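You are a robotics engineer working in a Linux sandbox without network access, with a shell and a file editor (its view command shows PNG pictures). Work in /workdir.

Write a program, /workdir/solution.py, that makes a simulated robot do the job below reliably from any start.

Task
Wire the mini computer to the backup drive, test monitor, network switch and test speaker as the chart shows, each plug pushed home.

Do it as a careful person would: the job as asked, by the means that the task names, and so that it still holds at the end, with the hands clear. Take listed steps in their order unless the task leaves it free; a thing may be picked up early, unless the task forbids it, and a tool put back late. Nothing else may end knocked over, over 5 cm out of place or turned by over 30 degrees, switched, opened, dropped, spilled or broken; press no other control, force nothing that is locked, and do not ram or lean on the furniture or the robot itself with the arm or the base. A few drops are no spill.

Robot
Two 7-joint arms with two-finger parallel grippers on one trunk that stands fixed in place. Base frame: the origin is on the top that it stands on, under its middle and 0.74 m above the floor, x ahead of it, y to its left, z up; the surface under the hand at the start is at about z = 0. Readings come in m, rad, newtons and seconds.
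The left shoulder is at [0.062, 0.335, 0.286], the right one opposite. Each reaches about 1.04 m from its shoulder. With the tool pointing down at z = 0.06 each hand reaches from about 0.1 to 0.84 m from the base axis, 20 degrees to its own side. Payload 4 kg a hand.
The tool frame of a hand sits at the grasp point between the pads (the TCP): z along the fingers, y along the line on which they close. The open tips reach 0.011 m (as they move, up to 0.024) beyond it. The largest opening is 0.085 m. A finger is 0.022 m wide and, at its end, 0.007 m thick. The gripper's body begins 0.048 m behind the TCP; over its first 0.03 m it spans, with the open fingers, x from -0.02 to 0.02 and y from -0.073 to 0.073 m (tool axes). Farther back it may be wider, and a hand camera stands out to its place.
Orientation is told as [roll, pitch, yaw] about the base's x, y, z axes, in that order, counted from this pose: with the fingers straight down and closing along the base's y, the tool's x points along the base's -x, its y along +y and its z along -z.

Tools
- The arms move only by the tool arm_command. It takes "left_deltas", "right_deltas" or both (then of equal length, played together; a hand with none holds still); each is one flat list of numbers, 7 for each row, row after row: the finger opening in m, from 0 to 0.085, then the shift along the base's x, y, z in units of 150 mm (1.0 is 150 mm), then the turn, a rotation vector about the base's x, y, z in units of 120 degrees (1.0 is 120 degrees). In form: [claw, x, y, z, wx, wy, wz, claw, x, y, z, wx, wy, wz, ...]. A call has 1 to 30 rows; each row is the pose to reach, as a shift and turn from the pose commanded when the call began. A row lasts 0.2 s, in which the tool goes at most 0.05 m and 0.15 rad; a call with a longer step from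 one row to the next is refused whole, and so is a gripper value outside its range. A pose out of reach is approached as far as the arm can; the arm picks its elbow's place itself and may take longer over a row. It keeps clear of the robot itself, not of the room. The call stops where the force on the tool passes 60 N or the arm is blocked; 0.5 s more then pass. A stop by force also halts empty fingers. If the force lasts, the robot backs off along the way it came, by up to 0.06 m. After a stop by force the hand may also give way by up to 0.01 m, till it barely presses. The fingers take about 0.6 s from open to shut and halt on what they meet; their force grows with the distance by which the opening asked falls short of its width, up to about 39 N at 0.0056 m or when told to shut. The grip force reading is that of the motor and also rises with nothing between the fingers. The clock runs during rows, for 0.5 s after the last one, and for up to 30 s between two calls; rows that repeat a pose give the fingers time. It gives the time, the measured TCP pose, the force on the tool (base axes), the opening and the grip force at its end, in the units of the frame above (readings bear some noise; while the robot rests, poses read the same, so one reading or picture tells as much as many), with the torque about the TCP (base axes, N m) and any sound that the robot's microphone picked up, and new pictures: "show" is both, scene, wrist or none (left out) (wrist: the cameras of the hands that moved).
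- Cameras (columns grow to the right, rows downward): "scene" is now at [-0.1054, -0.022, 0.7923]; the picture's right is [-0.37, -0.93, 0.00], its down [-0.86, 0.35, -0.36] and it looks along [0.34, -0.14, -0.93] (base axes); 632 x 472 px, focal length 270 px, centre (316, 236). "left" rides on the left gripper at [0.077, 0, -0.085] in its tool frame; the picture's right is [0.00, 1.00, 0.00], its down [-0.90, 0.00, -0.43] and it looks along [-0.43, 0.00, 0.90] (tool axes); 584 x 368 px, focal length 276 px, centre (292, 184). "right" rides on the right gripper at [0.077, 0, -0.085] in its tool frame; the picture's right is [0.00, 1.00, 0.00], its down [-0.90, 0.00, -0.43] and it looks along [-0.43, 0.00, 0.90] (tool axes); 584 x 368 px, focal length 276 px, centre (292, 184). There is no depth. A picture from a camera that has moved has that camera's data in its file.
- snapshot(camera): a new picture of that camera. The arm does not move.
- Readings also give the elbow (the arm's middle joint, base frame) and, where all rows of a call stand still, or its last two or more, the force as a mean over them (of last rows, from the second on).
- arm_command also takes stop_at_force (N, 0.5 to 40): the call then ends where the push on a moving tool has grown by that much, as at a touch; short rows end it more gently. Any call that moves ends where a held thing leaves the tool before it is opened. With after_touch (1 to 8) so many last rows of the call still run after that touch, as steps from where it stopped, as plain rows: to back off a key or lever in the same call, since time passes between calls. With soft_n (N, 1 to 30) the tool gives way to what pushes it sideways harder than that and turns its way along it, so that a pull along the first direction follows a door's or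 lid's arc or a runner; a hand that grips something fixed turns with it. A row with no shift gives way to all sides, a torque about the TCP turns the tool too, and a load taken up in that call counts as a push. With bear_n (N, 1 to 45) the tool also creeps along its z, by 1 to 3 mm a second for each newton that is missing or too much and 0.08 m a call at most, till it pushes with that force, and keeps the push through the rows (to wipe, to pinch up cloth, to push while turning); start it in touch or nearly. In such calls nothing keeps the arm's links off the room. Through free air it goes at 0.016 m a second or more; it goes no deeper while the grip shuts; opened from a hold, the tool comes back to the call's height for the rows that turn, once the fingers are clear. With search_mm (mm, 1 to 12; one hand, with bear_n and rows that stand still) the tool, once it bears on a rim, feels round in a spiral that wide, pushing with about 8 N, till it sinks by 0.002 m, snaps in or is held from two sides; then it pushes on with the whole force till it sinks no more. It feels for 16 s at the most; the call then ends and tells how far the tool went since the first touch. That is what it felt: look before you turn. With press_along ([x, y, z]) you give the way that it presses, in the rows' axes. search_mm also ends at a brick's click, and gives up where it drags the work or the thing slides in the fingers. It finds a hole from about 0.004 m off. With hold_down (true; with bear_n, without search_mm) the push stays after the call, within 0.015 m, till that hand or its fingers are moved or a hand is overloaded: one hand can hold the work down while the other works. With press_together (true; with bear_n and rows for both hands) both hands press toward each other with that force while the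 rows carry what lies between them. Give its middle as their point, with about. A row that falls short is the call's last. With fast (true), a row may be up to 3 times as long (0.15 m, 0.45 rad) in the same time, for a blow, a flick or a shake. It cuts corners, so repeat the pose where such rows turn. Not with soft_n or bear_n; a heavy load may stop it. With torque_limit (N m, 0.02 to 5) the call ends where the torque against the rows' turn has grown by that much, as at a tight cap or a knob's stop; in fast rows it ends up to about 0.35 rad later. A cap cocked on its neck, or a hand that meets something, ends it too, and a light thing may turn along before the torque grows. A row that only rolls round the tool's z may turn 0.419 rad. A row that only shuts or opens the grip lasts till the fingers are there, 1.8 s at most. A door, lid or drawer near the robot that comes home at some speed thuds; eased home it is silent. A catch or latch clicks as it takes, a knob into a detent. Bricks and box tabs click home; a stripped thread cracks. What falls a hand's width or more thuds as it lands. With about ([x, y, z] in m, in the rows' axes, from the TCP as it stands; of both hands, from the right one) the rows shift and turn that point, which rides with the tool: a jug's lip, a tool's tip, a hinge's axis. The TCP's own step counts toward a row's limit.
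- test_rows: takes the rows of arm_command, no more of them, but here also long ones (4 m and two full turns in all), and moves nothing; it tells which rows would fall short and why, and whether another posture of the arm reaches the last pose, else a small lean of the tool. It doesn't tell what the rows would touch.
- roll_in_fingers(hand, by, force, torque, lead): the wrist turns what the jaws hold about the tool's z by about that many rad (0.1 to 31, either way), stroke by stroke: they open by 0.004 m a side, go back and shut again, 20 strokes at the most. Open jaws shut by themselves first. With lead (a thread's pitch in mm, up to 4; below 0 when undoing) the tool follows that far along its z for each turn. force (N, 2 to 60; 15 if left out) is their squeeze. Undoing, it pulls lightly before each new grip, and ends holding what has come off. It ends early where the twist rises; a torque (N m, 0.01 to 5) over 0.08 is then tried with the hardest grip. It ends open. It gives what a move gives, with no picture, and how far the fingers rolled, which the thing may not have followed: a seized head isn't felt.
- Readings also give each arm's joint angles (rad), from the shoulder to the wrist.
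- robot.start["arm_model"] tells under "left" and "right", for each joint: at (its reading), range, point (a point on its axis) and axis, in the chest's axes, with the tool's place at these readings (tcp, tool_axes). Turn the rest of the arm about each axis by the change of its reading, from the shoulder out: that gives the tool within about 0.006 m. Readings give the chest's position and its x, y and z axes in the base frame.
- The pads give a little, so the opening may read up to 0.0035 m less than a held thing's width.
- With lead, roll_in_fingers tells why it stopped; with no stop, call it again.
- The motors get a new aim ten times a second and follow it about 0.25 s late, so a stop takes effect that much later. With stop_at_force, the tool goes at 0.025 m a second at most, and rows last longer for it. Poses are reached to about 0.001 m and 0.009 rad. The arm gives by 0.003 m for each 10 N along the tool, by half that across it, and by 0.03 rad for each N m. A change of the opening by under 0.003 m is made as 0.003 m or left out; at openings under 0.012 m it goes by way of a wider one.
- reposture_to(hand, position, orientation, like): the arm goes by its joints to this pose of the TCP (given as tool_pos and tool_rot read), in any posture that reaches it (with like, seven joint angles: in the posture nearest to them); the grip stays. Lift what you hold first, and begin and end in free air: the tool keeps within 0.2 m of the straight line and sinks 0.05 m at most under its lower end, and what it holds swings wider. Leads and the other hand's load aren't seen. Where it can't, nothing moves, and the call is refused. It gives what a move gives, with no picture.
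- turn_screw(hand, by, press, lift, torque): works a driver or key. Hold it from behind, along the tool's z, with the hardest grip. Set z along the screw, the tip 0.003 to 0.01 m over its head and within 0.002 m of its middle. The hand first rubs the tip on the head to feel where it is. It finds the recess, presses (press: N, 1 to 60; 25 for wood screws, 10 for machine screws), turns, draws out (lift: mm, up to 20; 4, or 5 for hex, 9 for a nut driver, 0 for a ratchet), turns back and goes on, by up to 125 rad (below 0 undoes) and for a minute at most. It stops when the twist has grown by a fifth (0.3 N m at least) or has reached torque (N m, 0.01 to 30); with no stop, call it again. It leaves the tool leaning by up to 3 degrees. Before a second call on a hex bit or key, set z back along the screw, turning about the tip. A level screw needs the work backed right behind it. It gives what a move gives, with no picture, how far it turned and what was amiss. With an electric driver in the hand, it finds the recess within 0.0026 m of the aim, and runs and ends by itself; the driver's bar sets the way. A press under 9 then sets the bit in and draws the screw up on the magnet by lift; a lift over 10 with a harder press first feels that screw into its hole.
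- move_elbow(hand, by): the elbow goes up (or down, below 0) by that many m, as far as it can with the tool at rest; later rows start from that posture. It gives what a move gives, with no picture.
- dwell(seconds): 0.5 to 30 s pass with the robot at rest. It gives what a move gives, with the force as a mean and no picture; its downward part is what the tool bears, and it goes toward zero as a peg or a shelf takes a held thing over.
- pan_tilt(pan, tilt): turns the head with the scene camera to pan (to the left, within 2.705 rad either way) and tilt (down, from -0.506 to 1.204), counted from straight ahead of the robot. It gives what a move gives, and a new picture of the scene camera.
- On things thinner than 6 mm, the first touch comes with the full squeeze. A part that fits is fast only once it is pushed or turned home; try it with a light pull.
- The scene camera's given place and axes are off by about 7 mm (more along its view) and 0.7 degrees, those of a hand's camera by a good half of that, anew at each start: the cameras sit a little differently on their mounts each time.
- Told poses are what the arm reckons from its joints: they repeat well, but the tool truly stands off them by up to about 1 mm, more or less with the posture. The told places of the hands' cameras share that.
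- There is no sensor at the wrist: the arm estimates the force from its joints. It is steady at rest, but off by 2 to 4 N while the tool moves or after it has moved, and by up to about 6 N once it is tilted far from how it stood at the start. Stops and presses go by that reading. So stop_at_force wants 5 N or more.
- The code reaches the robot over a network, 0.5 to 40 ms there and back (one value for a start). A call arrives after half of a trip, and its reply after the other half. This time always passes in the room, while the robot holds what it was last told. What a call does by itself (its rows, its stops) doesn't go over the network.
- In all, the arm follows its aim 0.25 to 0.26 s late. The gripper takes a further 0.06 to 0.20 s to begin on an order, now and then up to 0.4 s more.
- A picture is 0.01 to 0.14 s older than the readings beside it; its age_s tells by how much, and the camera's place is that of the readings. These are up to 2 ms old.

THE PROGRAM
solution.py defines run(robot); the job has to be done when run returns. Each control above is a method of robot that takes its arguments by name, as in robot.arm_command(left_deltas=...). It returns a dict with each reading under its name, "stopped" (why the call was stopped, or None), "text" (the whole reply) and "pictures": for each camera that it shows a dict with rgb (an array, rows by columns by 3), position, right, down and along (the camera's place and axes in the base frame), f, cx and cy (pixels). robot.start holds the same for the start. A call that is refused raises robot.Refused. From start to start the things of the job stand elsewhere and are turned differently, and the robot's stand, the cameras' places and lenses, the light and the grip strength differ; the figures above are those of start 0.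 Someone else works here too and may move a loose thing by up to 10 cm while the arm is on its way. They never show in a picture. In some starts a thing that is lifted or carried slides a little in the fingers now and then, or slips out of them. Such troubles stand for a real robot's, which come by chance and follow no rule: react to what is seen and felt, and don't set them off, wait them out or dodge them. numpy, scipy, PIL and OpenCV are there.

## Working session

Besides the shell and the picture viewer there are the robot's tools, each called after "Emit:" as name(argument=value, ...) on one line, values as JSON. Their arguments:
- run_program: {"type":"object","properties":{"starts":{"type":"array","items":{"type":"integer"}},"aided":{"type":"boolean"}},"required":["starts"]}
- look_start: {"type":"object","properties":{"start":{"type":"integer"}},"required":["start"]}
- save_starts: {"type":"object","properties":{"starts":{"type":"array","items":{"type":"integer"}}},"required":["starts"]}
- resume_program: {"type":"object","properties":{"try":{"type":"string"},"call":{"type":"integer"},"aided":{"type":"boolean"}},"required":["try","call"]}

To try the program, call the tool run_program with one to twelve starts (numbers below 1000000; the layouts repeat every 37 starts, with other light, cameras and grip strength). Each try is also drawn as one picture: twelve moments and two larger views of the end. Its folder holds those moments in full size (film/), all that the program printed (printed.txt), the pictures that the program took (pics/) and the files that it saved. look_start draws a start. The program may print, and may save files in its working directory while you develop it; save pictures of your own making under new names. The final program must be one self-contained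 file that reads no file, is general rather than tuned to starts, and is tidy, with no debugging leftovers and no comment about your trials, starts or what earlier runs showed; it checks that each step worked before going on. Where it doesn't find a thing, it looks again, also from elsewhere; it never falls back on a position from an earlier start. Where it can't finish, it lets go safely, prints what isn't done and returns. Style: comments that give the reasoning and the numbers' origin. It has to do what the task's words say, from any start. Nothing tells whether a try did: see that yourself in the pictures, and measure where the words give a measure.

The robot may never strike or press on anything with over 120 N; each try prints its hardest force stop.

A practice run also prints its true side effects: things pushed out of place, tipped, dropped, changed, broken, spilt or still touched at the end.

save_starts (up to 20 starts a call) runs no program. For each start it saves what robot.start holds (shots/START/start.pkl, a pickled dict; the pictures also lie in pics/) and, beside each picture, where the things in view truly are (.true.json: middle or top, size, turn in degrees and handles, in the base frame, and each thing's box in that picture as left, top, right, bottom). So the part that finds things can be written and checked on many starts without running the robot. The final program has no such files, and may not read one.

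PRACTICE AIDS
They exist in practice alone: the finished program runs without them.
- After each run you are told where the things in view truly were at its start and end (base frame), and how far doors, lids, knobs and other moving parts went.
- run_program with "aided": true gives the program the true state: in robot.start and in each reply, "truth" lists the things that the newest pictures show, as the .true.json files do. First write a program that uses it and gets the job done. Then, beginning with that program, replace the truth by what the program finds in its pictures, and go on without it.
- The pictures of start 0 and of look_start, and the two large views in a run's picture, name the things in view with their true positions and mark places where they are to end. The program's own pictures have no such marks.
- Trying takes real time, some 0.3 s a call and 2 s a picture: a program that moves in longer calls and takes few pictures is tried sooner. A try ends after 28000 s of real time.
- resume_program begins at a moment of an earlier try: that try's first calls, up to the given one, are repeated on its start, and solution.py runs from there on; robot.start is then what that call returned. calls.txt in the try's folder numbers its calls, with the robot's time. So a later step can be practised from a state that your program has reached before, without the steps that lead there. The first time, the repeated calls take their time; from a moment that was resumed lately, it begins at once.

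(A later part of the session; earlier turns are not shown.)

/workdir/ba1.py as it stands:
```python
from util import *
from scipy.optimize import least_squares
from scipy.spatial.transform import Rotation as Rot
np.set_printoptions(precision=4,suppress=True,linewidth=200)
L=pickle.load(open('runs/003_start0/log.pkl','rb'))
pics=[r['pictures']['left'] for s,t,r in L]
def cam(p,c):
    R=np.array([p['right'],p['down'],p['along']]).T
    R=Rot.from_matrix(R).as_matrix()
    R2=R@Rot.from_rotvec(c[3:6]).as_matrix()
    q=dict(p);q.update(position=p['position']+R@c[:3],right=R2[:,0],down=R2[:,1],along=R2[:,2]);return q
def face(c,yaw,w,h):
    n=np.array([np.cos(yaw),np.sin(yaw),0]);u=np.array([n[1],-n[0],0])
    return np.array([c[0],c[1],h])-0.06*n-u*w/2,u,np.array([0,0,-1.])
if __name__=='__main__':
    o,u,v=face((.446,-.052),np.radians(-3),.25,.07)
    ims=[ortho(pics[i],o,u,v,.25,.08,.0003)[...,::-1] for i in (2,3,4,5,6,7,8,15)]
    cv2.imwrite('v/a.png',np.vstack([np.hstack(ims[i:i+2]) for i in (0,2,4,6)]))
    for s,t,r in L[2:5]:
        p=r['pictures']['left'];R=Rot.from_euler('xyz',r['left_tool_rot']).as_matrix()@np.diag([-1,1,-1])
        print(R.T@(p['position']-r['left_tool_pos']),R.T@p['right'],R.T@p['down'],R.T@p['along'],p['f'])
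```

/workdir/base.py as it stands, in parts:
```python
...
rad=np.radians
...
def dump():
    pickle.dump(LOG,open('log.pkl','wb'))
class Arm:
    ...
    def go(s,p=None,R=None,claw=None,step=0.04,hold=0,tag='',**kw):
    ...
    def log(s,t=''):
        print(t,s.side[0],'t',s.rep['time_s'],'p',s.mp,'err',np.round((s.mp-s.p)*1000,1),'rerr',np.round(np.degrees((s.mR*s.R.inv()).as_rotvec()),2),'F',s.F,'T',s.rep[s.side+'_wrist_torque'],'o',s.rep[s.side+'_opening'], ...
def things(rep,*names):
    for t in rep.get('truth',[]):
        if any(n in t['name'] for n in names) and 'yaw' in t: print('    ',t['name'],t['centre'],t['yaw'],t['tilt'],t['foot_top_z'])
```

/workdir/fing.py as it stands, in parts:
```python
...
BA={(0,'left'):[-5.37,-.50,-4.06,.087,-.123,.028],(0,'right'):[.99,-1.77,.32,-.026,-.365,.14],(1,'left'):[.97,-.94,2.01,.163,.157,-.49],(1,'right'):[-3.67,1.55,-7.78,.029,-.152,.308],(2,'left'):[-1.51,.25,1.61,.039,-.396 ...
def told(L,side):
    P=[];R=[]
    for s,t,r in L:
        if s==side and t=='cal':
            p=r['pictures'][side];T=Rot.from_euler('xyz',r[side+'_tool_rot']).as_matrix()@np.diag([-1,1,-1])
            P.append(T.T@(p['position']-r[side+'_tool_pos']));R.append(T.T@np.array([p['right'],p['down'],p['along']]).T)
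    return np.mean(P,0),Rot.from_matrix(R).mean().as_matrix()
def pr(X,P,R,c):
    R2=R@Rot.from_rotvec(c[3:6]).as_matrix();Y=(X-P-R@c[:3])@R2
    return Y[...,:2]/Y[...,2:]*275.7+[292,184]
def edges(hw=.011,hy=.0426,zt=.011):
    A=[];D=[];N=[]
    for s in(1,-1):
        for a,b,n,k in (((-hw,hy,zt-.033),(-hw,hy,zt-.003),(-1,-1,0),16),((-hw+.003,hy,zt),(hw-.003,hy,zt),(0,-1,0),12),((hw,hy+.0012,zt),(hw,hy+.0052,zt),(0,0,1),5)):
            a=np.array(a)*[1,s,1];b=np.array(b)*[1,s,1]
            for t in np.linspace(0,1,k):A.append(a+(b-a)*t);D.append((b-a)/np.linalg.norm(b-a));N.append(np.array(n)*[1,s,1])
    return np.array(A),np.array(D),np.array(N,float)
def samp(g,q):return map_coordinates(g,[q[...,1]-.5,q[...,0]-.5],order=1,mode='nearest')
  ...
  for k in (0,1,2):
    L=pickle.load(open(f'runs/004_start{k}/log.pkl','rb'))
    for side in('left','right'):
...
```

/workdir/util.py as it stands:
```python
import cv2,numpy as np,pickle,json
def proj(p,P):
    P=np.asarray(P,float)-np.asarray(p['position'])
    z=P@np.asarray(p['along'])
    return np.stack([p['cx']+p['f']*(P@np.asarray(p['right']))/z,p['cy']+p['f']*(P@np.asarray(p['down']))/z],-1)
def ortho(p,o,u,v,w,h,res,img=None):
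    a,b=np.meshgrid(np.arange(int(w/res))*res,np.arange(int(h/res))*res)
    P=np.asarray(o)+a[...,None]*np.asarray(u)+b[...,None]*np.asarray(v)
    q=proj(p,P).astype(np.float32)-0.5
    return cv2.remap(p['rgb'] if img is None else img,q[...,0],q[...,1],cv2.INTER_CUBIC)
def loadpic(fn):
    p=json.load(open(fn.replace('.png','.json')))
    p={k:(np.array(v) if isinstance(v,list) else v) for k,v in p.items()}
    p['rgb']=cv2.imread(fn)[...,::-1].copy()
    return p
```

View /workdir/v/a.png

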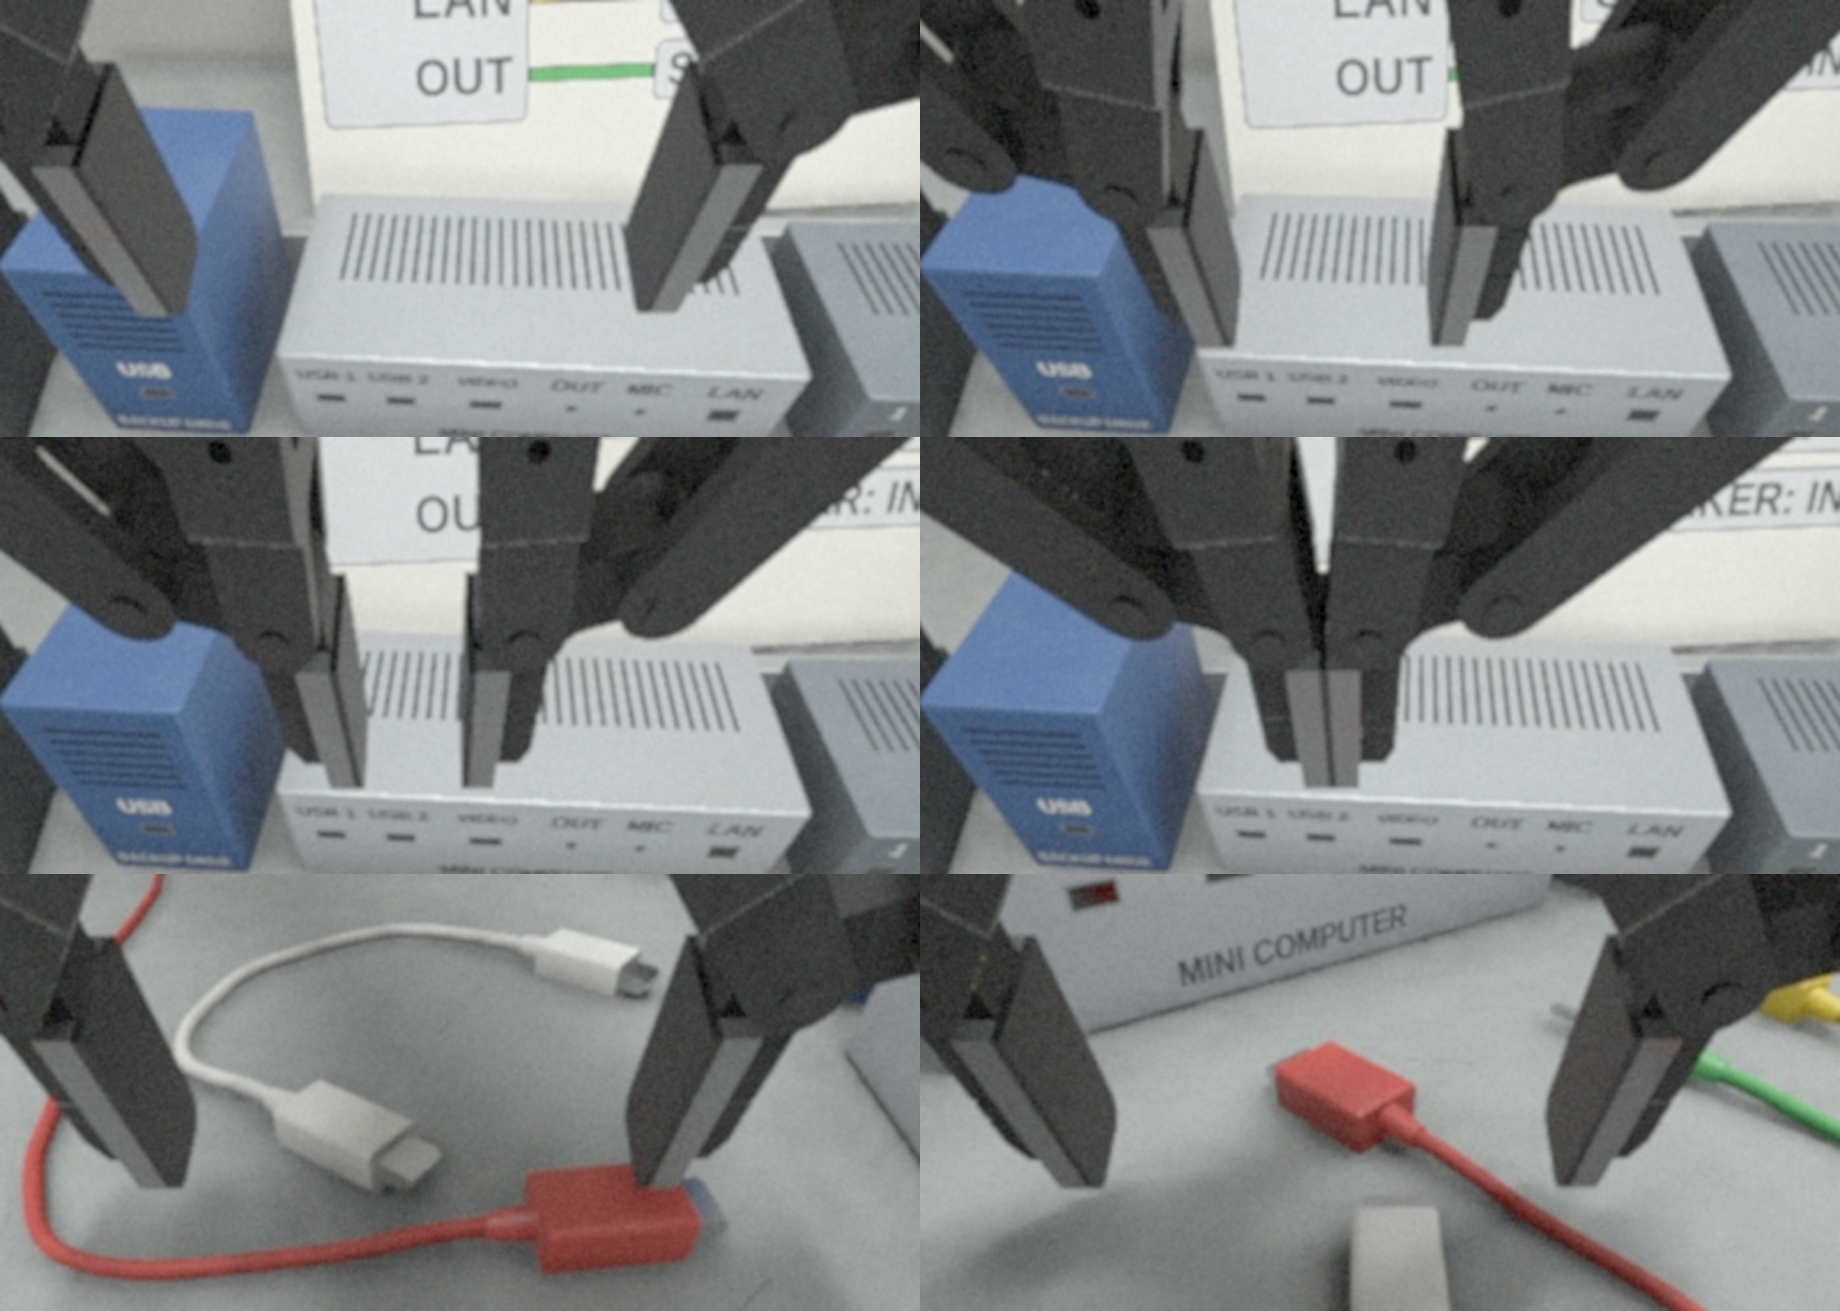

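```bash
cd /workdir; cat > fing2.py <<'E'
from fing import *
out=[];D_=[]
for k in (0,1,2):
    L=pickle.load(open(f'runs/004_start{k}/log.pkl','rb'))
    for side in('left','right'):
        P,R=told(L,side);c=np.array(BA[k,side])*np.r_[[.001]*3,[np.pi/180]*3]
        g=np.mean([r['pictures'][side]['rgb'].mean(2) for s,t,r in L if s==side and t=='cal'],0)
        D_.append((P,R,c,g))
        A,D,N=edges()
        im=cv2.resize(np.clip(g*1.5,0,255).astype(np.uint8),None,fx=4,fy=4,interpolation=cv2.INTER_CUBIC);im=cv2.cvtColor(im,cv2.COLOR_GRAY2BGR)
        q=pr(A,P,R,c)
        for u in q:cv2.circle(im,tuple(int(v) for v in u*4),1,(0,0,255),-1)
        x=int(q[:33,0].min()*4)-40
        out.append(im[860:1420,x:x+250])
pickle.dump(D_,open('fingers.pkl','wb'))
cv2.imwrite('v/a.png',np.hstack(out[:5]))
E
python3 fing2.py
```

```text
(no output)
```

View /workdir/v/a.png

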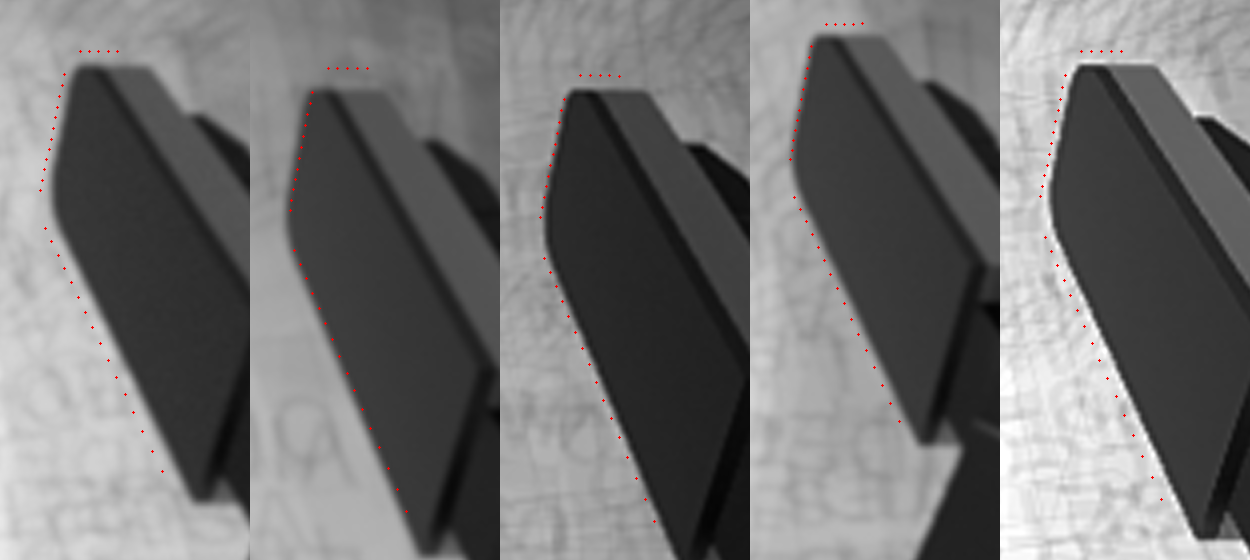

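```bash
cd /workdir; cat > fing3.py <<'E'
from fing import *
D_=pickle.load(open('fingers.pkl','rb'))
def edges(m):
    hy,zt,dn,dl=m;hw=.011
    A=[];D=[];N=[]
    for s in(1,-1):
        for a,b,n,k in (((-hw+dl,hy,zt-.033),(-hw+dl,hy,zt-.006),(-1,-1,0),16),((-.005,hy,zt),(.005,hy,zt),(0,-1,0),12),((hw-dn,hy+.0012,zt-dn),(hw-dn,hy+.0065,zt-dn),(0,0,1),6)):
            a=np.array(a)*[1,s,1];b=np.array(b)*[1,s,1]
            for t in np.linspace(0,1,k):A.append(a+(b-a)*t);D.append((b-a)/np.linalg.norm(b-a));N.append(np.array(n)*[1,s,1])
    return np.array(A),np.array(D),np.array(N,float)
m=np.array([.0426,.011,.0014,0]);T=np.array([d[2][:3] for d in D_]);T0=T.copy()
for rng in (6,3,3):
    A,D,N=edges(m);O=[]
    for (P,R,c0,g),t in zip(D_,T):
        c=np.r_[t,c0[3:]]
        q=pr(A,P,R,c);d=pr(A+D*.001,P,R,c)-q;n=np.c_[d[:,1],-d[:,0]];n/=np.linalg.norm(n,axis=1)[:,None];n*=np.sign(((pr(A+N*.001,P,R,c)-q)*n).sum(1))[:,None]
        ts=np.arange(-rng,rng+.01,.1);Q=q[:,None]+ts[None,:,None]*n[:,None]
        gr=samp(g,Q+.7*n[:,None])-samp(g,Q-.7*n[:,None]);w=np.clip(gr-.6*gr.max(1)[:,None],0,None)+1e-9;O.append((q+n*((w*ts).sum(1)/w.sum(1))[:,None],n))
    def f(x):
        A=edges(x[:4])[0];T=x[4:].reshape(6,3)
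        return np.r_[np.concatenate([((pr(A,P,R,np.r_[t,c0[3:]])-e)*n).sum(1) for (P,R,c0,g),t,(e,n) in zip(D_,T,O)])/.3,(T-T0).ravel()/.001,(x[0]-.0426)/.0001,(x[1]-.011)/.0003]
    s=least_squares(f,np.r_[m,T.ravel()],x_scale=.001,loss='soft_l1');m=s.x[:4];T=s.x[4:].reshape(6,3)
print(m*1000);print((T-T0)*1000);r=s.fun[:6*68].reshape(6,68)*.3;print(r.std(1),r.mean(0).round(1))
for (P,R,c0,g),t,(e,n) in zip(D_,T,O):
    s2=least_squares(lambda x:np.r_[((pr(edges(m)[0],P,R,x)-e)*n).sum(1)/.2,x[3:]/.005],np.r_[t,0,0,0],x_scale=.001,loss='soft_l1')
    X=np.array([-.025,0,.019]);print(np.degrees(s2.x[3:]),np.degrees(c0[3:]),(s2.x[:3]-t)*1000,pr(X,P,R,s2.x)-pr(X,P,R,np.r_[t,c0[3:]]))
E
python3 fing3.py
```

```text
[42.595 11.017  1.275  0.584]
[[-1.142  0.121 -0.439]
 [ 0.672 -0.316  0.14 ]
 [ 0.417  0.537  1.74 ]
 [-0.495  0.297 -1.234]
 [-0.827  0.404 -0.089]
 [ 0.422 -0.885  0.198]]
[0.135 0.128 0.185 0.136 0.123 0.125] [ 0.   0.   0.1  0.1  0.1  0.1  0.1  0.1  0.1  0.   0.   0.1  0.   0.1  0.   0.1 -0.1 -0.1 -0.  -0.1 -0.1  0.  -0.1 -0.1 -0.  -0.2 -0.1 -0.1 -0.2  0.   0.  -0.1 -0.1 -0.  -0.2 -0.2 -0.1 -0.1 -0.1
 -0.1 -0.1 -0.1 -0.  -0.  -0.  -0.   0.  -0.   0.  -0.   0.1  0.1  0.1  0.1  0.1  0.1  0.1  0.1  0.1  0.1  0.1  0.1  0.1  0.2  0.1  0.   0.   0. ]
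[ 0.084 -0.047  0.083] [ 0.087 -0.123  0.028] [-0.121 -0.011  0.011] [-0.038 -0.003]
[ 0.016 -0.185  0.063] [-0.026 -0.365  0.14 ] [-0.449  0.07  -0.038] [-0.094  0.06 ]
[ 0.01   0.099 -0.328] [ 0.163  0.157 -0.49 ] [ 0.258 -0.264  0.11 ] [ 0.031 -0.203]
[-0.047  0.044  0.345] [ 0.029 -0.152  0.308] [-0.422 -0.162  0.074] [-0.093 -0.07 ]
[-0.161 -0.323 -0.263] [ 0.039 -0.396 -0.29 ] [-0.134 -0.362  0.139] [-0.036 -0.238]
[-0.085 -0.267 -0.209] [ 0.114 -0.521 -0.142] [-0.603 -0.367  0.177] [-0.129 -0.217]
```

```bash
cd /workdir
cat > noise.py <<'E'
from fing import *
def ori(yaw=0,lean=0,roll=0):
    return Rot.from_euler('z',np.radians(yaw))*Rot.from_euler('x',np.radians(roll))*Rot.from_euler('y',-np.radians(lean))
for k in (0,1,2):
    L=pickle.load(open(f'runs/004_start{k}/log.pkl','rb'));rng=np.random.default_rng(1)
    for side,sg in(('left',1),('right',-1)):
        P,R=told(L,side);a=[];b=[]
        for s,t,r in L:
            if s==side and t=='cal':
                yaw=rng.uniform(-25,25);lean=rng.uniform(15,45);roll=rng.uniform(-15,15)
                p=np.array([rng.uniform(0.31,0.36),-0.03-sg*0.03+rng.uniform(-0.06,0.06),rng.uniform(0.085,0.2)]);C=ori(yaw,lean,roll)
                q=r['pictures'][side];Tc=Rot.from_matrix(np.array([q['right'],q['down'],q['along']]).T).as_matrix()@R.T;pc=q['position']-Tc@P
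                a.append(np.r_[(pc-p)*1000,np.degrees((Rot.from_matrix(Tc@np.diag([-1,1,-1]))*C.inv()).as_rotvec())])
                b.append(np.r_[(r[side+'_tool_pos']-p)*1000,np.degrees((Rot.from_euler('xyz',r[side+'_tool_rot'])*C.inv()).as_rotvec())])
        a=np.array(a);b=np.array(b);print(k,side,'cam-cmd',a.std(0).round(2),'tool-cmd',b.std(0).round(2),'cam-tool',(a-b).std(0).round(2),'mean',b.mean(0).round(2))
E
python3 noise.py
```

```text
0 left cam-cmd [0.2  0.38 0.28 0.15 0.12 0.11] tool-cmd [0.24 0.34 0.34 0.14 0.12 0.11] cam-tool [0.27 0.18 0.17 0.04 0.04 0.03] mean [-0.05 -0.01 -0.04  0.06 -0.03  0.02]
0 right cam-cmd [0.31 0.33 0.34 0.11 0.14 0.12] tool-cmd [0.31 0.29 0.27 0.12 0.14 0.11] cam-tool [0.14 0.18 0.13 0.04 0.04 0.04] mean [-0.03  0.04  0.06  0.02 -0.01  0.02]
1 left cam-cmd [0.3  0.42 0.42 0.11 0.1  0.12] tool-cmd [0.31 0.28 0.3  0.11 0.11 0.13] cam-tool [0.18 0.28 0.25 0.04 0.03 0.03] mean [ 0.02  0.07  0.12  0.03 -0.05 -0.01]
1 right cam-cmd [0.31 0.41 0.3  0.14 0.13 0.17] tool-cmd [0.24 0.36 0.25 0.14 0.12 0.17] cam-tool [0.17 0.17 0.14 0.03 0.03 0.04] mean [-0.02  0.16 -0.04 -0.01 -0.01  0.07]
2 left cam-cmd [0.36 0.27 0.37 0.17 0.13 0.12] tool-cmd [0.26 0.39 0.27 0.16 0.14 0.13] cam-tool [0.25 0.23 0.17 0.05 0.04 0.05] mean [ 0.09 -0.06  0.18  0.03 -0.04 -0.08]
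2 right cam-cmd [0.29 0.39 0.4  0.12 0.13 0.1 ] tool-cmd [0.26 0.37 0.32 0.11 0.13 0.1 ] cam-tool [0.18 0.14 0.2  0.03 0.04 0.03] mean [-0.07  0.26 -0.07  0.    0.01 -0.01]
```

```bash
cd /workdir
cat > dims.py <<'E'
from ba1 import *
c=np.r_[np.array([-5.37-1.14,-.5+.12,-4.06-.44])/1000,np.radians([.087,-.123,.028])]
out=[]
for i,(x,y,yaw,h) in ((13,(.285,-.155,-9,.013)),(14,(.29,-.092,7,.011)),(15,(.314,-.01,7,.012)),(17,(.314,-.01,7,.012)),(17,(.256,.016,-37,.011)),(9,(.328,.112,-37,.011)),(8,(.29,-.092,7,.011)),(8,(.285,-.155,-9,.013)),(8,(.314,-.01,7,.012))):
    p=cam(pics[i],c);a=np.radians(yaw);f=np.array([np.cos(a),np.sin(a),0]);l=np.array([-f[1],f[0],0])
    im=ortho(p,np.array([x,y,h])+f*.03+l*.015,-l,-f,.03,.075,.000125)[...,::-1].copy()
    for k in range(0,75,5):cv2.line(im,(0,k*8),(12 if k%10 else 25,k*8),(255,255,0),1)
    for k in range(0,30,5):cv2.line(im,(k*8,0),(k*8,12),(255,255,0),1)
    out.append(im[:,:200] if 0 else im)
cv2.imwrite('v/a.png',np.hstack(out[:8]))
E
python3 dims.py
```

```text
(no output)
```

View /workdir/v/a.png

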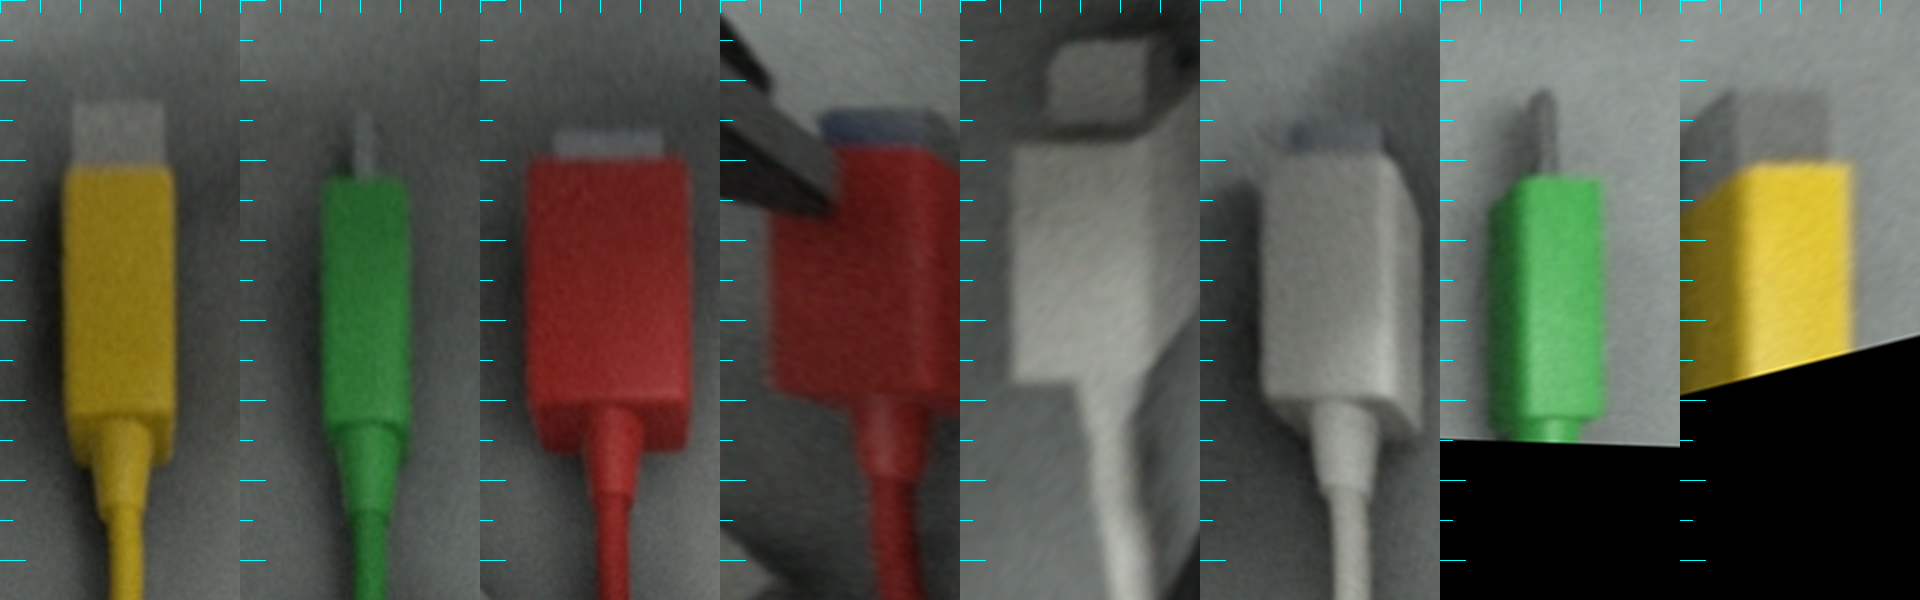

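```bash
cd /workdir
cat > exp_common.py <<'E'
OUT=open('out.txt','w')
_p=print
def print(*a,**k):_p(*a,file=OUT,flush=True)
TIP={'white':.009,'red':.009,'yellow':.013,'green':.014};HH={'white':.011,'red':.012,'yellow':.013,'green':.011};WW={'white':.017,'red':.021,'yellow':.014,'green':.011}
def fw(yaw):return np.array([np.cos(rad(yaw)),np.sin(rad(yaw)),0])
def lf(yaw):return fw(yaw+90)
UP=np.array([0,0,1.])
def short(A,t=''):
    s=A.side;print(t,'t',A.rep['time_s'],'p',(A.mp*1000).round(1),'err',np.round((A.mp-A.p)*1000,1),'re',np.round(np.degrees((A.mR*A.R.inv()).as_rotvec()),1),'F',A.F,'T',A.rep[s+'_wrist_torque'],'o',A.rep[s+'_opening'],A.rep[s+'_gripper_force'])
def pick(A,col,c,yaw,lean,back=.017):
    sh=np.array([c[0],c[1],HH[col]/2])+fw(yaw)*(.015-TIP[col]/2)
    R=ori(yaw,lean);z=R.apply([0,0,-1])
    tip=sh-fw(yaw)*back;tip[2]=.001+.011*np.sin(rad(abs(lean)))
    p=tip-z*.024
    A.go(p+[0,0,.05],R,claw=WW[col]+.016,hold=2,show='wrist',tag='pre_'+col)
    A.go(p,step=.015,hold=1,show='wrist',tag='down_'+col);short(A,'down')
    A.go(claw=0,hold=4,show='wrist',tag='grip_'+col);short(A,'grip')
    off=A.mR.inv().apply(sh-A.mp)
    A.go(p+[0,0,.035],step=.015,hold=1,show='wrist',tag='lift_'+col);short(A,'lift')
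    return off
E
cat base.py exp_common.py > solution.py; cat >> solution.py <<'E'
def run(robot):
    L=Arm(robot,'left')
    L.go([0.33,0.04,0.1],ori(0,0),claw=0.012,show='wrist')
    L.go([0.33,0.04,0.03]);short(L)
    L.go([0.33,0.04,0.015],step=.002,stop_at_force=6);short(L,'table');print(L.rep['text'][:300])
    L.go([0.33,0.04,0.08])
    off=pick(L,'red',(.314,-.01),7,5)
    yaw=-3;S=np.array([.4459,-.052,.036])-fw(yaw)*.06+lf(yaw)*.022
    R=ori(yaw,5)
    def at(d,dy=0,dz=0):return S+fw(yaw)*d+lf(yaw)*dy+UP*dz-R.apply(off)
    L.go(at(-.02),R,hold=1,show='wrist',tag='near');short(L,'near');things(L.rep,'red','mini')
    L.go(at(-.011),hold=1,show='wrist',tag='near');short(L,'near');things(L.rep,'red','mini')
    for d in np.arange(-.009,.03,.002):
        L.go(at(d),hold=2,show='wrist',tag='in');short(L,'d %.3f'%d);things(L.rep,'red','mini')
        if abs(L.F[0])>40:break
    L.go(L.mp,claw=.03,hold=3,show='wrist',tag='open');short(L);things(L.rep,'red','mini')
    L.go(L.mp+[0,0,.05],hold=1,show='wrist',tag='off');short(L);things(L.rep,'red','mini')
    dump()
E
```

```text
(no output)
```

Emit:
run_program(starts=[0], aided=true)

```text
start 0: the program ran to its end; ended at 38 s after 32 calls; force stops 0; side effects: none; picture: runs/005_start0/film.png
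truly, at the start (base frame, m): white usb lead middle [0.235, 0.106, 0.003]; white plug middle [0.256, 0.016, 0.006], turned -127.0 degrees; white plug middle [0.328, 0.112, 0.006], turned -127.0 degrees; red video lead middle [0.185, 0.13, 0.003]; red plug middle [0.314, -0.01, 0.006], turned -83.0 degrees; red plug middle [0.273, 0.3, 0.006], turned -83.0 degrees; yellow network lead middle [0.201, -0.213, 0.003]; yellow plug middle [0.285, -0.155, 0.007], turned -99.0 degrees; yellow plug middle [0.264, -0.293, 0.007], turned -99.0 degrees; green audio lead middle [0.2, -0.273, 0.003]; green plug middle [0.29, -0.092, 0.006], turned -83.0 degrees; green plug middle [0.332, -0.426, 0.006], turned -83.0 degrees; test speaker middle [0.447, -0.402, 0.075], turned -101.0 degrees; backup drive middle [0.454, 0.125, 0.055], turned -94.0 degrees; network switch middle [0.428, -0.254, 0.031], turned -91.0 degrees; mini computer middle [0.446, -0.052, 0.032], turned -93.0 degrees
truly, at the end (base frame, m): white usb lead middle [0.235, 0.106, 0.003]; white plug middle [0.256, 0.016, 0.006], turned -127.0 degrees; white plug middle [0.328, 0.112, 0.006], turned -127.0 degrees; red video lead middle [0.225, 0.123, 0.011]; red plug middle [0.384, -0.028, 0.036], turned -93.0 degrees; red plug middle [0.273, 0.3, 0.006], turned -79.0 degrees; yellow network lead middle [0.201, -0.213, 0.003]; yellow plug middle [0.285, -0.155, 0.007], turned -99.0 degrees; yellow plug middle [0.264, -0.293, 0.007], turned -99.0 degrees; green audio lead middle [0.2, -0.273, 0.003]; green plug middle [0.29, -0.092, 0.006], turned -83.0 degrees; green plug middle [0.332, -0.426, 0.006], turned -83.0 degrees; mini computer middle [0.453, -0.054, 0.032], turned -93.0 degrees; backup drive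 middle [0.454, 0.125, 0.055], turned -94.0 degrees; network switch middle [0.428, -0.254, 0.031], turned -91.0 degrees; test speaker middle [0.447, -0.402, 0.075], turned -101.0 degrees
```

```bash
cd /workdir; d=$(ls -d runs/* | tail -1); echo $d; grep -v '0.273, 0.3,' $d/out.txt | cut -c1-220
```

```text
runs/005_start0
 t 2.9 p [329.9  40.1  29.5] err [-0.1  0.1 -0.5] re [0.1 0.2 0.1] F [-1.2  0.   0.5] T [0.01, -0.25, 0.07] o 0.0117 0.1
   # ["stopped in row 5 (left hand): the force on the tool changed by as much as was asked; the commanded pose now lies on the row's line, as far along as the tool got"]
   STOP stopped in row 5 (left hand): the force on the tool changed by as much as was asked; the commanded pose now lies on the row's line, as far along as the tool got
table t 4.4 p [330.4  39.7  24.4] err [0. 0. 0.] re [0. 0. 0.] F [-0.5  0.1  2.1] T [0.16, 0.06, 0.07] o 0.0117 0.1
time_s: 4.4
left_tool_pos: [0.3304, 0.0397, 0.0244]
left_tool_rot: [0.0, 0.004, 0.002]
left_ft_force: [-0.5, 0.1, 2.1]
left_wrist_torque: [0.16, 0.06, 0.07]
left_opening: 0.0117
left_gripper_force: 0.1
left_joint angles: [0.682, 0.681, -0.19, 2.018, 0.262, 0.469, 2.077]
left_elbow: [0.2679, 0.1681, 
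down t 8.1 p [305.3 -10.5  25.1] err [-0.2  0.5 -0.8] re [ 0.1 -0.1 -0.3] F [1.5 0.5 0.4] T [-0.04, 0.27, 0.0] o 0.0363 0.1
grip t 10.1 p [305.4 -10.8  25.5] err [-0.1  0.2 -0.4] re [ 0.1 -0.3 -0.3] F [ 1.1 -0.1  0.7] T [-0.01, 0.16, -0.02] o 0.0213 38.8
lift t 11.4 p [304.8 -11.   61.2] err [-0.7  0.   0.3] re [ 0.1 -0.1 -0.2] F [-2.2  2.1 -0.3] T [-0.24, -0.25, -0.17] o 0.0213 38.3
near t 12.5 p [348.1 -24.   55.5] err [-0.1  0.6 -0.1] re [ 0.2 -0.3 -0.2] F [-0.6 -0.3 -0.9] T [0.0, -0.1, 0.09] o 0.0213 39.0
     red plug [0.357, -0.024, 0.036] -93.0 90 [0.03, 0.042]
     mini computer [0.446, -0.052, 0.032] -93.0 0 [0.0, 0.064]
near t 13.4 p [356.8 -24.8  55.7] err [-0.3  0.3  0.1] re [ 0.2 -0.3 -0.2] F [-1.  -0.1 -0.4] T [-0.04, -0.14, 0.04] o 0.0213 38.3
     red plug [0.365, -0.025, 0.036] -93.0 90 [0.03, 0.042]
     mini computer [0.446, -0.052, 0.032] -93.0 0 [0.0, 0.064]
d -0.009 t 14.5 p [359.1 -24.5  55.8] err [-0.   0.7  0.2] re [ 0.1 -0.4 -0.1] F [-1.6 -0.7 -1.4] T [0.1, -0.39, 0.02] o 0.0213 38.2
     red plug [0.368, -0.025, 0.036] -93.0 90 [0.03, 0.042]
     mini computer [0.446, -0.052, 0.032] -93.0 0 [0.0, 0.064]
d -0.007 t 15.7 p [360.1 -25.1  55.9] err [-1.   0.2  0.3] re [ 0.2 -0.2 -0.1] F [-3.1  1.   0.4] T [-0.04, -0.1, 0.1] o 0.0213 39.1
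     red plug [0.368, -0.025, 0.036] -93.0 90 [0.03, 0.042]
     mini computer [0.446, -0.052, 0.032] -93.0 0 [0.0, 0.064]
d -0.005 t 16.8 p [360.8 -25.3  55.9] err [-2.3  0.1  0.3] re [ 0.2 -0.1 -0.2] F [-5.  -0.3  1.3] T [0.08, -0.03, 0.07] o 0.0213 38.9
     red plug [0.369, -0.026, 0.036] -93.0 90 [0.03, 0.042]
     mini computer [0.446, -0.052, 0.032] -93.0 0 [0.0, 0.064]
d -0.003 t 17.9 p [361.6 -25.6  55.8] err [-3.5 -0.1  0.2] re [ 0.3 -0.  -0.2] F [-7.5 -0.6  3.1] T [0.35, -0.11, 0.14] o 0.0213 38.7
     red plug [0.37, -0.026, 0.036] -93.0 90 [0.03, 0.042]
     mini computer [0.446, -0.052, 0.032] -93.0 0 [0.0, 0.064]
d -0.001 t 19.0 p [362.  -25.7  55.9] err [-5.1 -0.1  0.3] re [ 0.3  0.1 -0.2] F [-10.   -1.5   4. ] T [0.44, -0.11, 0.16] o 0.0213 38.4
     red plug [0.37, -0.026, 0.036] -93.0 90 [0.03, 0.042]
     mini computer [0.446, -0.052, 0.032] -93.0 0 [0.0, 0.064]
d 0.001 t 20.1 p [362.8 -25.8  56. ] err [-6.3 -0.1  0.4] re [ 0.2  0.2 -0.4] F [-11.   -0.2   3.9] T [0.13, -0.15, 0.16] o 0.0213 38.8
     red plug [0.371, -0.026, 0.036] -93.0 90 [0.03, 0.042]
     mini computer [0.446, -0.052, 0.032] -93.0 0 [0.0, 0.064]
d 0.003 t 21.2 p [363.5 -25.7  56. ] err [-7.6  0.2  0.4] re [ 0.3  0.3 -0.4] F [-12.1   1.    5.2] T [0.13, 0.06, 0.17] o 0.0207 38.3
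     red plug [0.372, -0.026, 0.036] -93.0 89 [0.03, 0.042]
     mini computer [0.446, -0.052, 0.032] -93.0 0 [0.0, 0.064]
d 0.005 t 22.4 p [365.4 -25.9  55.8] err [-7.7  0.1  0.2] re [ 0.3  0.4 -0.5] F [-12.3   0.9   3.8] T [0.07, -0.04, 0.1] o 0.0207 38.5
     red plug [0.374, -0.026, 0.036] -93.0 89 [0.03, 0.042]
     mini computer [0.446, -0.052, 0.032] -93.0 0 [0.0, 0.064]
   # ['heard: snap']
d 0.007 t 23.5 p [368.1 -26.4  56.1] err [-7.  -0.3  0.5] re [ 0.3  0.3 -0.4] F [-11.    1.4   4.5] T [0.1, -0.05, 0.13] o 0.0207 38.8
     red plug [0.376, -0.027, 0.036] -93.0 89 [0.03, 0.042]
     mini computer [0.446, -0.052, 0.032] -93.0 0 [0.0, 0.064]
d 0.009 t 24.6 p [368.2 -26.3  56.1] err [-8.9 -0.1  0.5] re [ 0.3  0.4 -0.5] F [-14.6   1.3   5. ] T [0.08, -0.05, 0.14] o 0.0207 38.2
     red plug [0.376, -0.027, 0.036] -93.0 89 [0.03, 0.042]
     mini computer [0.446, -0.052, 0.032] -93.0 0 [0.0, 0.064]
d 0.011 t 25.7 p [368.2 -26.4  56.1] err [-10.9  -0.1   0.5] re [ 0.4  0.5 -0.5] F [-17.8   2.4   6.2] T [0.11, -0.07, 0.18] o 0.0207 38.8
     red plug [0.376, -0.027, 0.036] -93.0 89 [0.03, 0.042]
     mini computer [0.446, -0.052, 0.032] -93.0 0 [0.0, 0.064]
d 0.013 t 26.8 p [368.2 -26.4  56.2] err [-12.9  -0.    0.6] re [ 0.5  0.6 -0.5] F [-21.4   2.5   6.8] T [0.11, -0.07, 0.24] o 0.0207 39.0
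     red plug [0.376, -0.027, 0.036] -93.0 89 [0.03, 0.043]
     mini computer [0.446, -0.052, 0.032] -93.0 0 [0.0, 0.064]
d 0.015 t 27.9 p [368.3 -26.4  56.2] err [-14.8   0.1   0.6] re [ 0.6  0.8 -0.5] F [-24.9   2.6   7.9] T [0.11, -0.03, 0.27] o 0.0207 38.8
     red plug [0.376, -0.027, 0.036] -93.0 89 [0.03, 0.043]
     mini computer [0.446, -0.052, 0.032] -93.0 0 [0.0, 0.064]
d 0.017 t 29.1 p [368.3 -26.4  56.2] err [-16.8   0.2   0.6] re [ 0.6  0.8 -0.4] F [-27.1   3.8  10.3] T [0.12, -0.06, 0.28] o 0.0207 38.5
     red plug [0.376, -0.027, 0.036] -93.0 89 [0.03, 0.043]
     mini computer [0.446, -0.052, 0.032] -93.0 0 [0.0, 0.064]
d 0.019 t 30.2 p [368.4 -26.5  56.2] err [-18.7   0.2   0.6] re [ 0.6  1.1 -0.6] F [-29.5   4.5  10.5] T [0.03, 0.06, 0.31] o 0.0213 38.6
     red plug [0.376, -0.027, 0.036] -93.0 89 [0.03, 0.043]
     mini computer [0.446, -0.052, 0.032] -93.0 0 [0.0, 0.064]
d 0.021 t 31.3 p [371.6 -26.3  56. ] err [-17.5   0.5   0.4] re [ 0.7  1.2 -0.7] F [-30.3   4.8   8.1] T [-0.07, -0.18, 0.08] o 0.0207 38.2
     red plug [0.379, -0.026, 0.036] -94.0 89 [0.03, 0.042]
     mini computer [0.448, -0.053, 0.032] -94.0 0 [0.0, 0.064]
d 0.023 t 32.4 p [376.1 -28.1  55.6] err [-15.   -1.2   0. ] re [ 0.5  1.3 -0.3] F [-22.5   1.4   5.1] T [0.03, 0.54, 0.23] o 0.0207 38.9
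     red plug [0.384, -0.028, 0.036] -93.0 90 [0.03, 0.042]
     mini computer [0.453, -0.054, 0.032] -93.0 0 [0.0, 0.064]
d 0.025 t 33.6 p [376.1 -28.1  55.6] err [-17.   -1.1   0. ] re [ 0.6  1.2 -0.3] F [-25.4   2.5   6.9] T [0.04, 0.47, 0.26] o 0.0207 38.9
     red plug [0.384, -0.028, 0.036] -93.0 90 [0.03, 0.042]
     mini computer [0.453, -0.054, 0.032] -93.0 0 [0.0, 0.064]
d 0.027 t 34.7 p [376.1 -28.1  55.6] err [-19.  -1.   0.] re [ 0.6  1.2 -0.3] F [-29.    2.9   7.6] T [0.0, 0.4, 0.3] o 0.0207 38.6
     red plug [0.384, -0.028, 0.036] -93.0 90 [0.03, 0.042]
     mini computer [0.453, -0.054, 0.032] -93.0 0 [0.0, 0.064]
d 0.029 t 35.8 p [376.2 -28.2  55.6] err [-20.9  -1.    0. ] re [ 0.7  1.5 -0.5] F [-32.1   3.    8.2] T [0.01, 0.41, 0.3] o 0.0213 38.8
     red plug [0.384, -0.028, 0.036] -93.0 90 [0.03, 0.042]
     mini computer [0.453, -0.054, 0.032] -93.0 0 [0.0, 0.064]
 t 37.1 p [376.3 -27.4  55.9] err [0.1 0.8 0.3] re [-0.1 -0.4  0.1] F [-1.1  0.   0.7] T [0.17, -0.22, -0.05] o 0.0297 0.0
     red plug [0.384, -0.028, 0.036] -93.0 90 [0.03, 0.042]
     mini computer [0.453, -0.054, 0.032] -93.0 0 [0.0, 0.064]
 t 38.2 p [375.7 -27.4 105.8] err [-0.6  0.  -0.1] re [-0.1 -0.4  0.1] F [-0.3  1.3  1.4] T [-0.1, -0.04, 0.04] o 0.03 0.1
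     red plug [0.384, -0.028, 0.036] -93.0 90 [0.03, 0.042]
     mini computer [0.453, -0.054, 0.032] -93.0 0 [0.0, 0.064]
```

```bash
cd /workdir
cat base.py exp_common.py > solution.py; cat >> solution.py <<'E'
def run(robot):
    L=Arm(robot,'left')
    L.go([0.33,0.04,0.1],ori(0,0))
    for col,c,pyaw,u in (('green',(.29,-.092),7,-.018),('yellow',(.285,-.155),-9,-.088),('red',(.314,-.01),7,.022)):
        off=pick(L,col,c,pyaw,5)
        yaw=-3;S=np.array([.4459,-.052,.036])-fw(yaw)*.06+lf(yaw)*u
        t=TIP[col]
        for dy,dz,dyaw,dp in [(1,0,0,0),(-1,0,0,0),(2,0,0,0),(-2,0,0,0),(3,0,0,0),(0,1,0,0),(0,-1,0,0),(0,2,0,0),(0,-2,0,0),(0,3,0,0),(0,0,5,0),(0,0,0,6),(0,0,0,-6),(0,0,0,0)]:
            R=ori(yaw+dyaw,5+dp);tipoff=off+ori(0,5).inv().apply([t,0,0])
            def at(d):return S+fw(yaw)*d+lf(yaw)*dy/1000+UP*dz/1000-R.apply(tipoff)
            def tip():
                e=L.mp+L.mR.apply(tipoff)-S;return np.round(np.array([e@fw(yaw),e@lf(yaw),e[2]])*1000,1)
            L.go(at(-.004),R,hold=1);a=tip()
            L.go(at(.011),step=.002,hold=1,show='wrist',tag='in_'+col);print(col,dy,dz,dyaw,dp,'from',a,'to',tip(),'F',L.F,'T',L.rep['left_wrist_torque'],[x['centre'] for x in L.rep['truth'] if x['name']==col+' plug' and x['centre'][2]>.02])
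            if (dy,dz,dyaw,dp)!=(0,0,0,0):
                L.go(at(-.012),step=.003,hold=1)
                if tip()[0]>-5:print('  stuck',tip(),L.F);L.go(at(-.022),step=.003,hold=1);print(tip(),L.F)
        L.go(at(t+.012),step=.002,hold=1,show='wrist',tag='home_'+col);print(tip(),L.F)
        L.go(at(t),hold=1);L.go(claw=WW[col]+.008,hold=2)
        L.go(L.mp+[0,0,.05],hold=1,show='wrist',tag='off');things(L.rep,col,'mini')
    dump()
E
```

```text
(no output)
```

Emit:
run_program(starts=[0], aided=true)

```text
start 0: the program ran to its end; ended at 267 s after 149 calls; force stops 0; side effects: none; picture: runs/006_start0/film.png
truly, at the start (base frame, m): white usb lead middle [0.235, 0.106, 0.003]; white plug middle [0.256, 0.016, 0.006], turned -127.0 degrees; white plug middle [0.328, 0.112, 0.006], turned -127.0 degrees; red video lead middle [0.185, 0.13, 0.003]; red plug middle [0.314, -0.01, 0.006], turned -83.0 degrees; red plug middle [0.273, 0.3, 0.006], turned -83.0 degrees; yellow network lead middle [0.201, -0.213, 0.003]; yellow plug middle [0.285, -0.155, 0.007], turned -99.0 degrees; yellow plug middle [0.264, -0.293, 0.007], turned -99.0 degrees; green audio lead middle [0.2, -0.273, 0.003]; green plug middle [0.29, -0.092, 0.006], turned -83.0 degrees; green plug middle [0.332, -0.426, 0.006], turned -83.0 degrees; test speaker middle [0.447, -0.402, 0.075], turned -101.0 degrees; backup drive middle [0.454, 0.125, 0.055], turned -94.0 degrees; network switch middle [0.428, -0.254, 0.031], turned -91.0 degrees; mini computer middle [0.446, -0.052, 0.032], turned -93.0 degrees
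truly, at the end (base frame, m): white usb lead middle [0.235, 0.106, 0.003]; white plug middle [0.256, 0.016, 0.006], turned -127.0 degrees; white plug middle [0.328, 0.112, 0.006], turned -127.0 degrees; red video lead middle [0.219, 0.121, 0.005]; red plug middle [0.373, -0.018, 0.006], turned -85.0 degrees; red plug middle [0.273, 0.3, 0.006], turned -76.0 degrees; yellow network lead middle [0.261, -0.188, 0.003]; yellow plug middle [0.367, -0.155, 0.007], turned -113.0 degrees; yellow plug middle [0.276, -0.3, 0.007], turned -134.0 degrees; green audio lead middle [0.252, -0.236, 0.01]; green plug middle [0.391, -0.071, 0.036], turned -90.0 degrees; green plug middle [0.332, -0.425, 0.006], turned -101.0 degrees; mini computer middle [0.459, -0.053, 0.032], turned -90.0 degrees; backup drive middle [0.454, 0.125, 0.055], turned -94.0 degrees; network switch middle [0.428, -0.254, 0.031], turned -91.0 degrees; test speaker middle [0.447, -0.402, 0.075], turned -101.0 degrees
```

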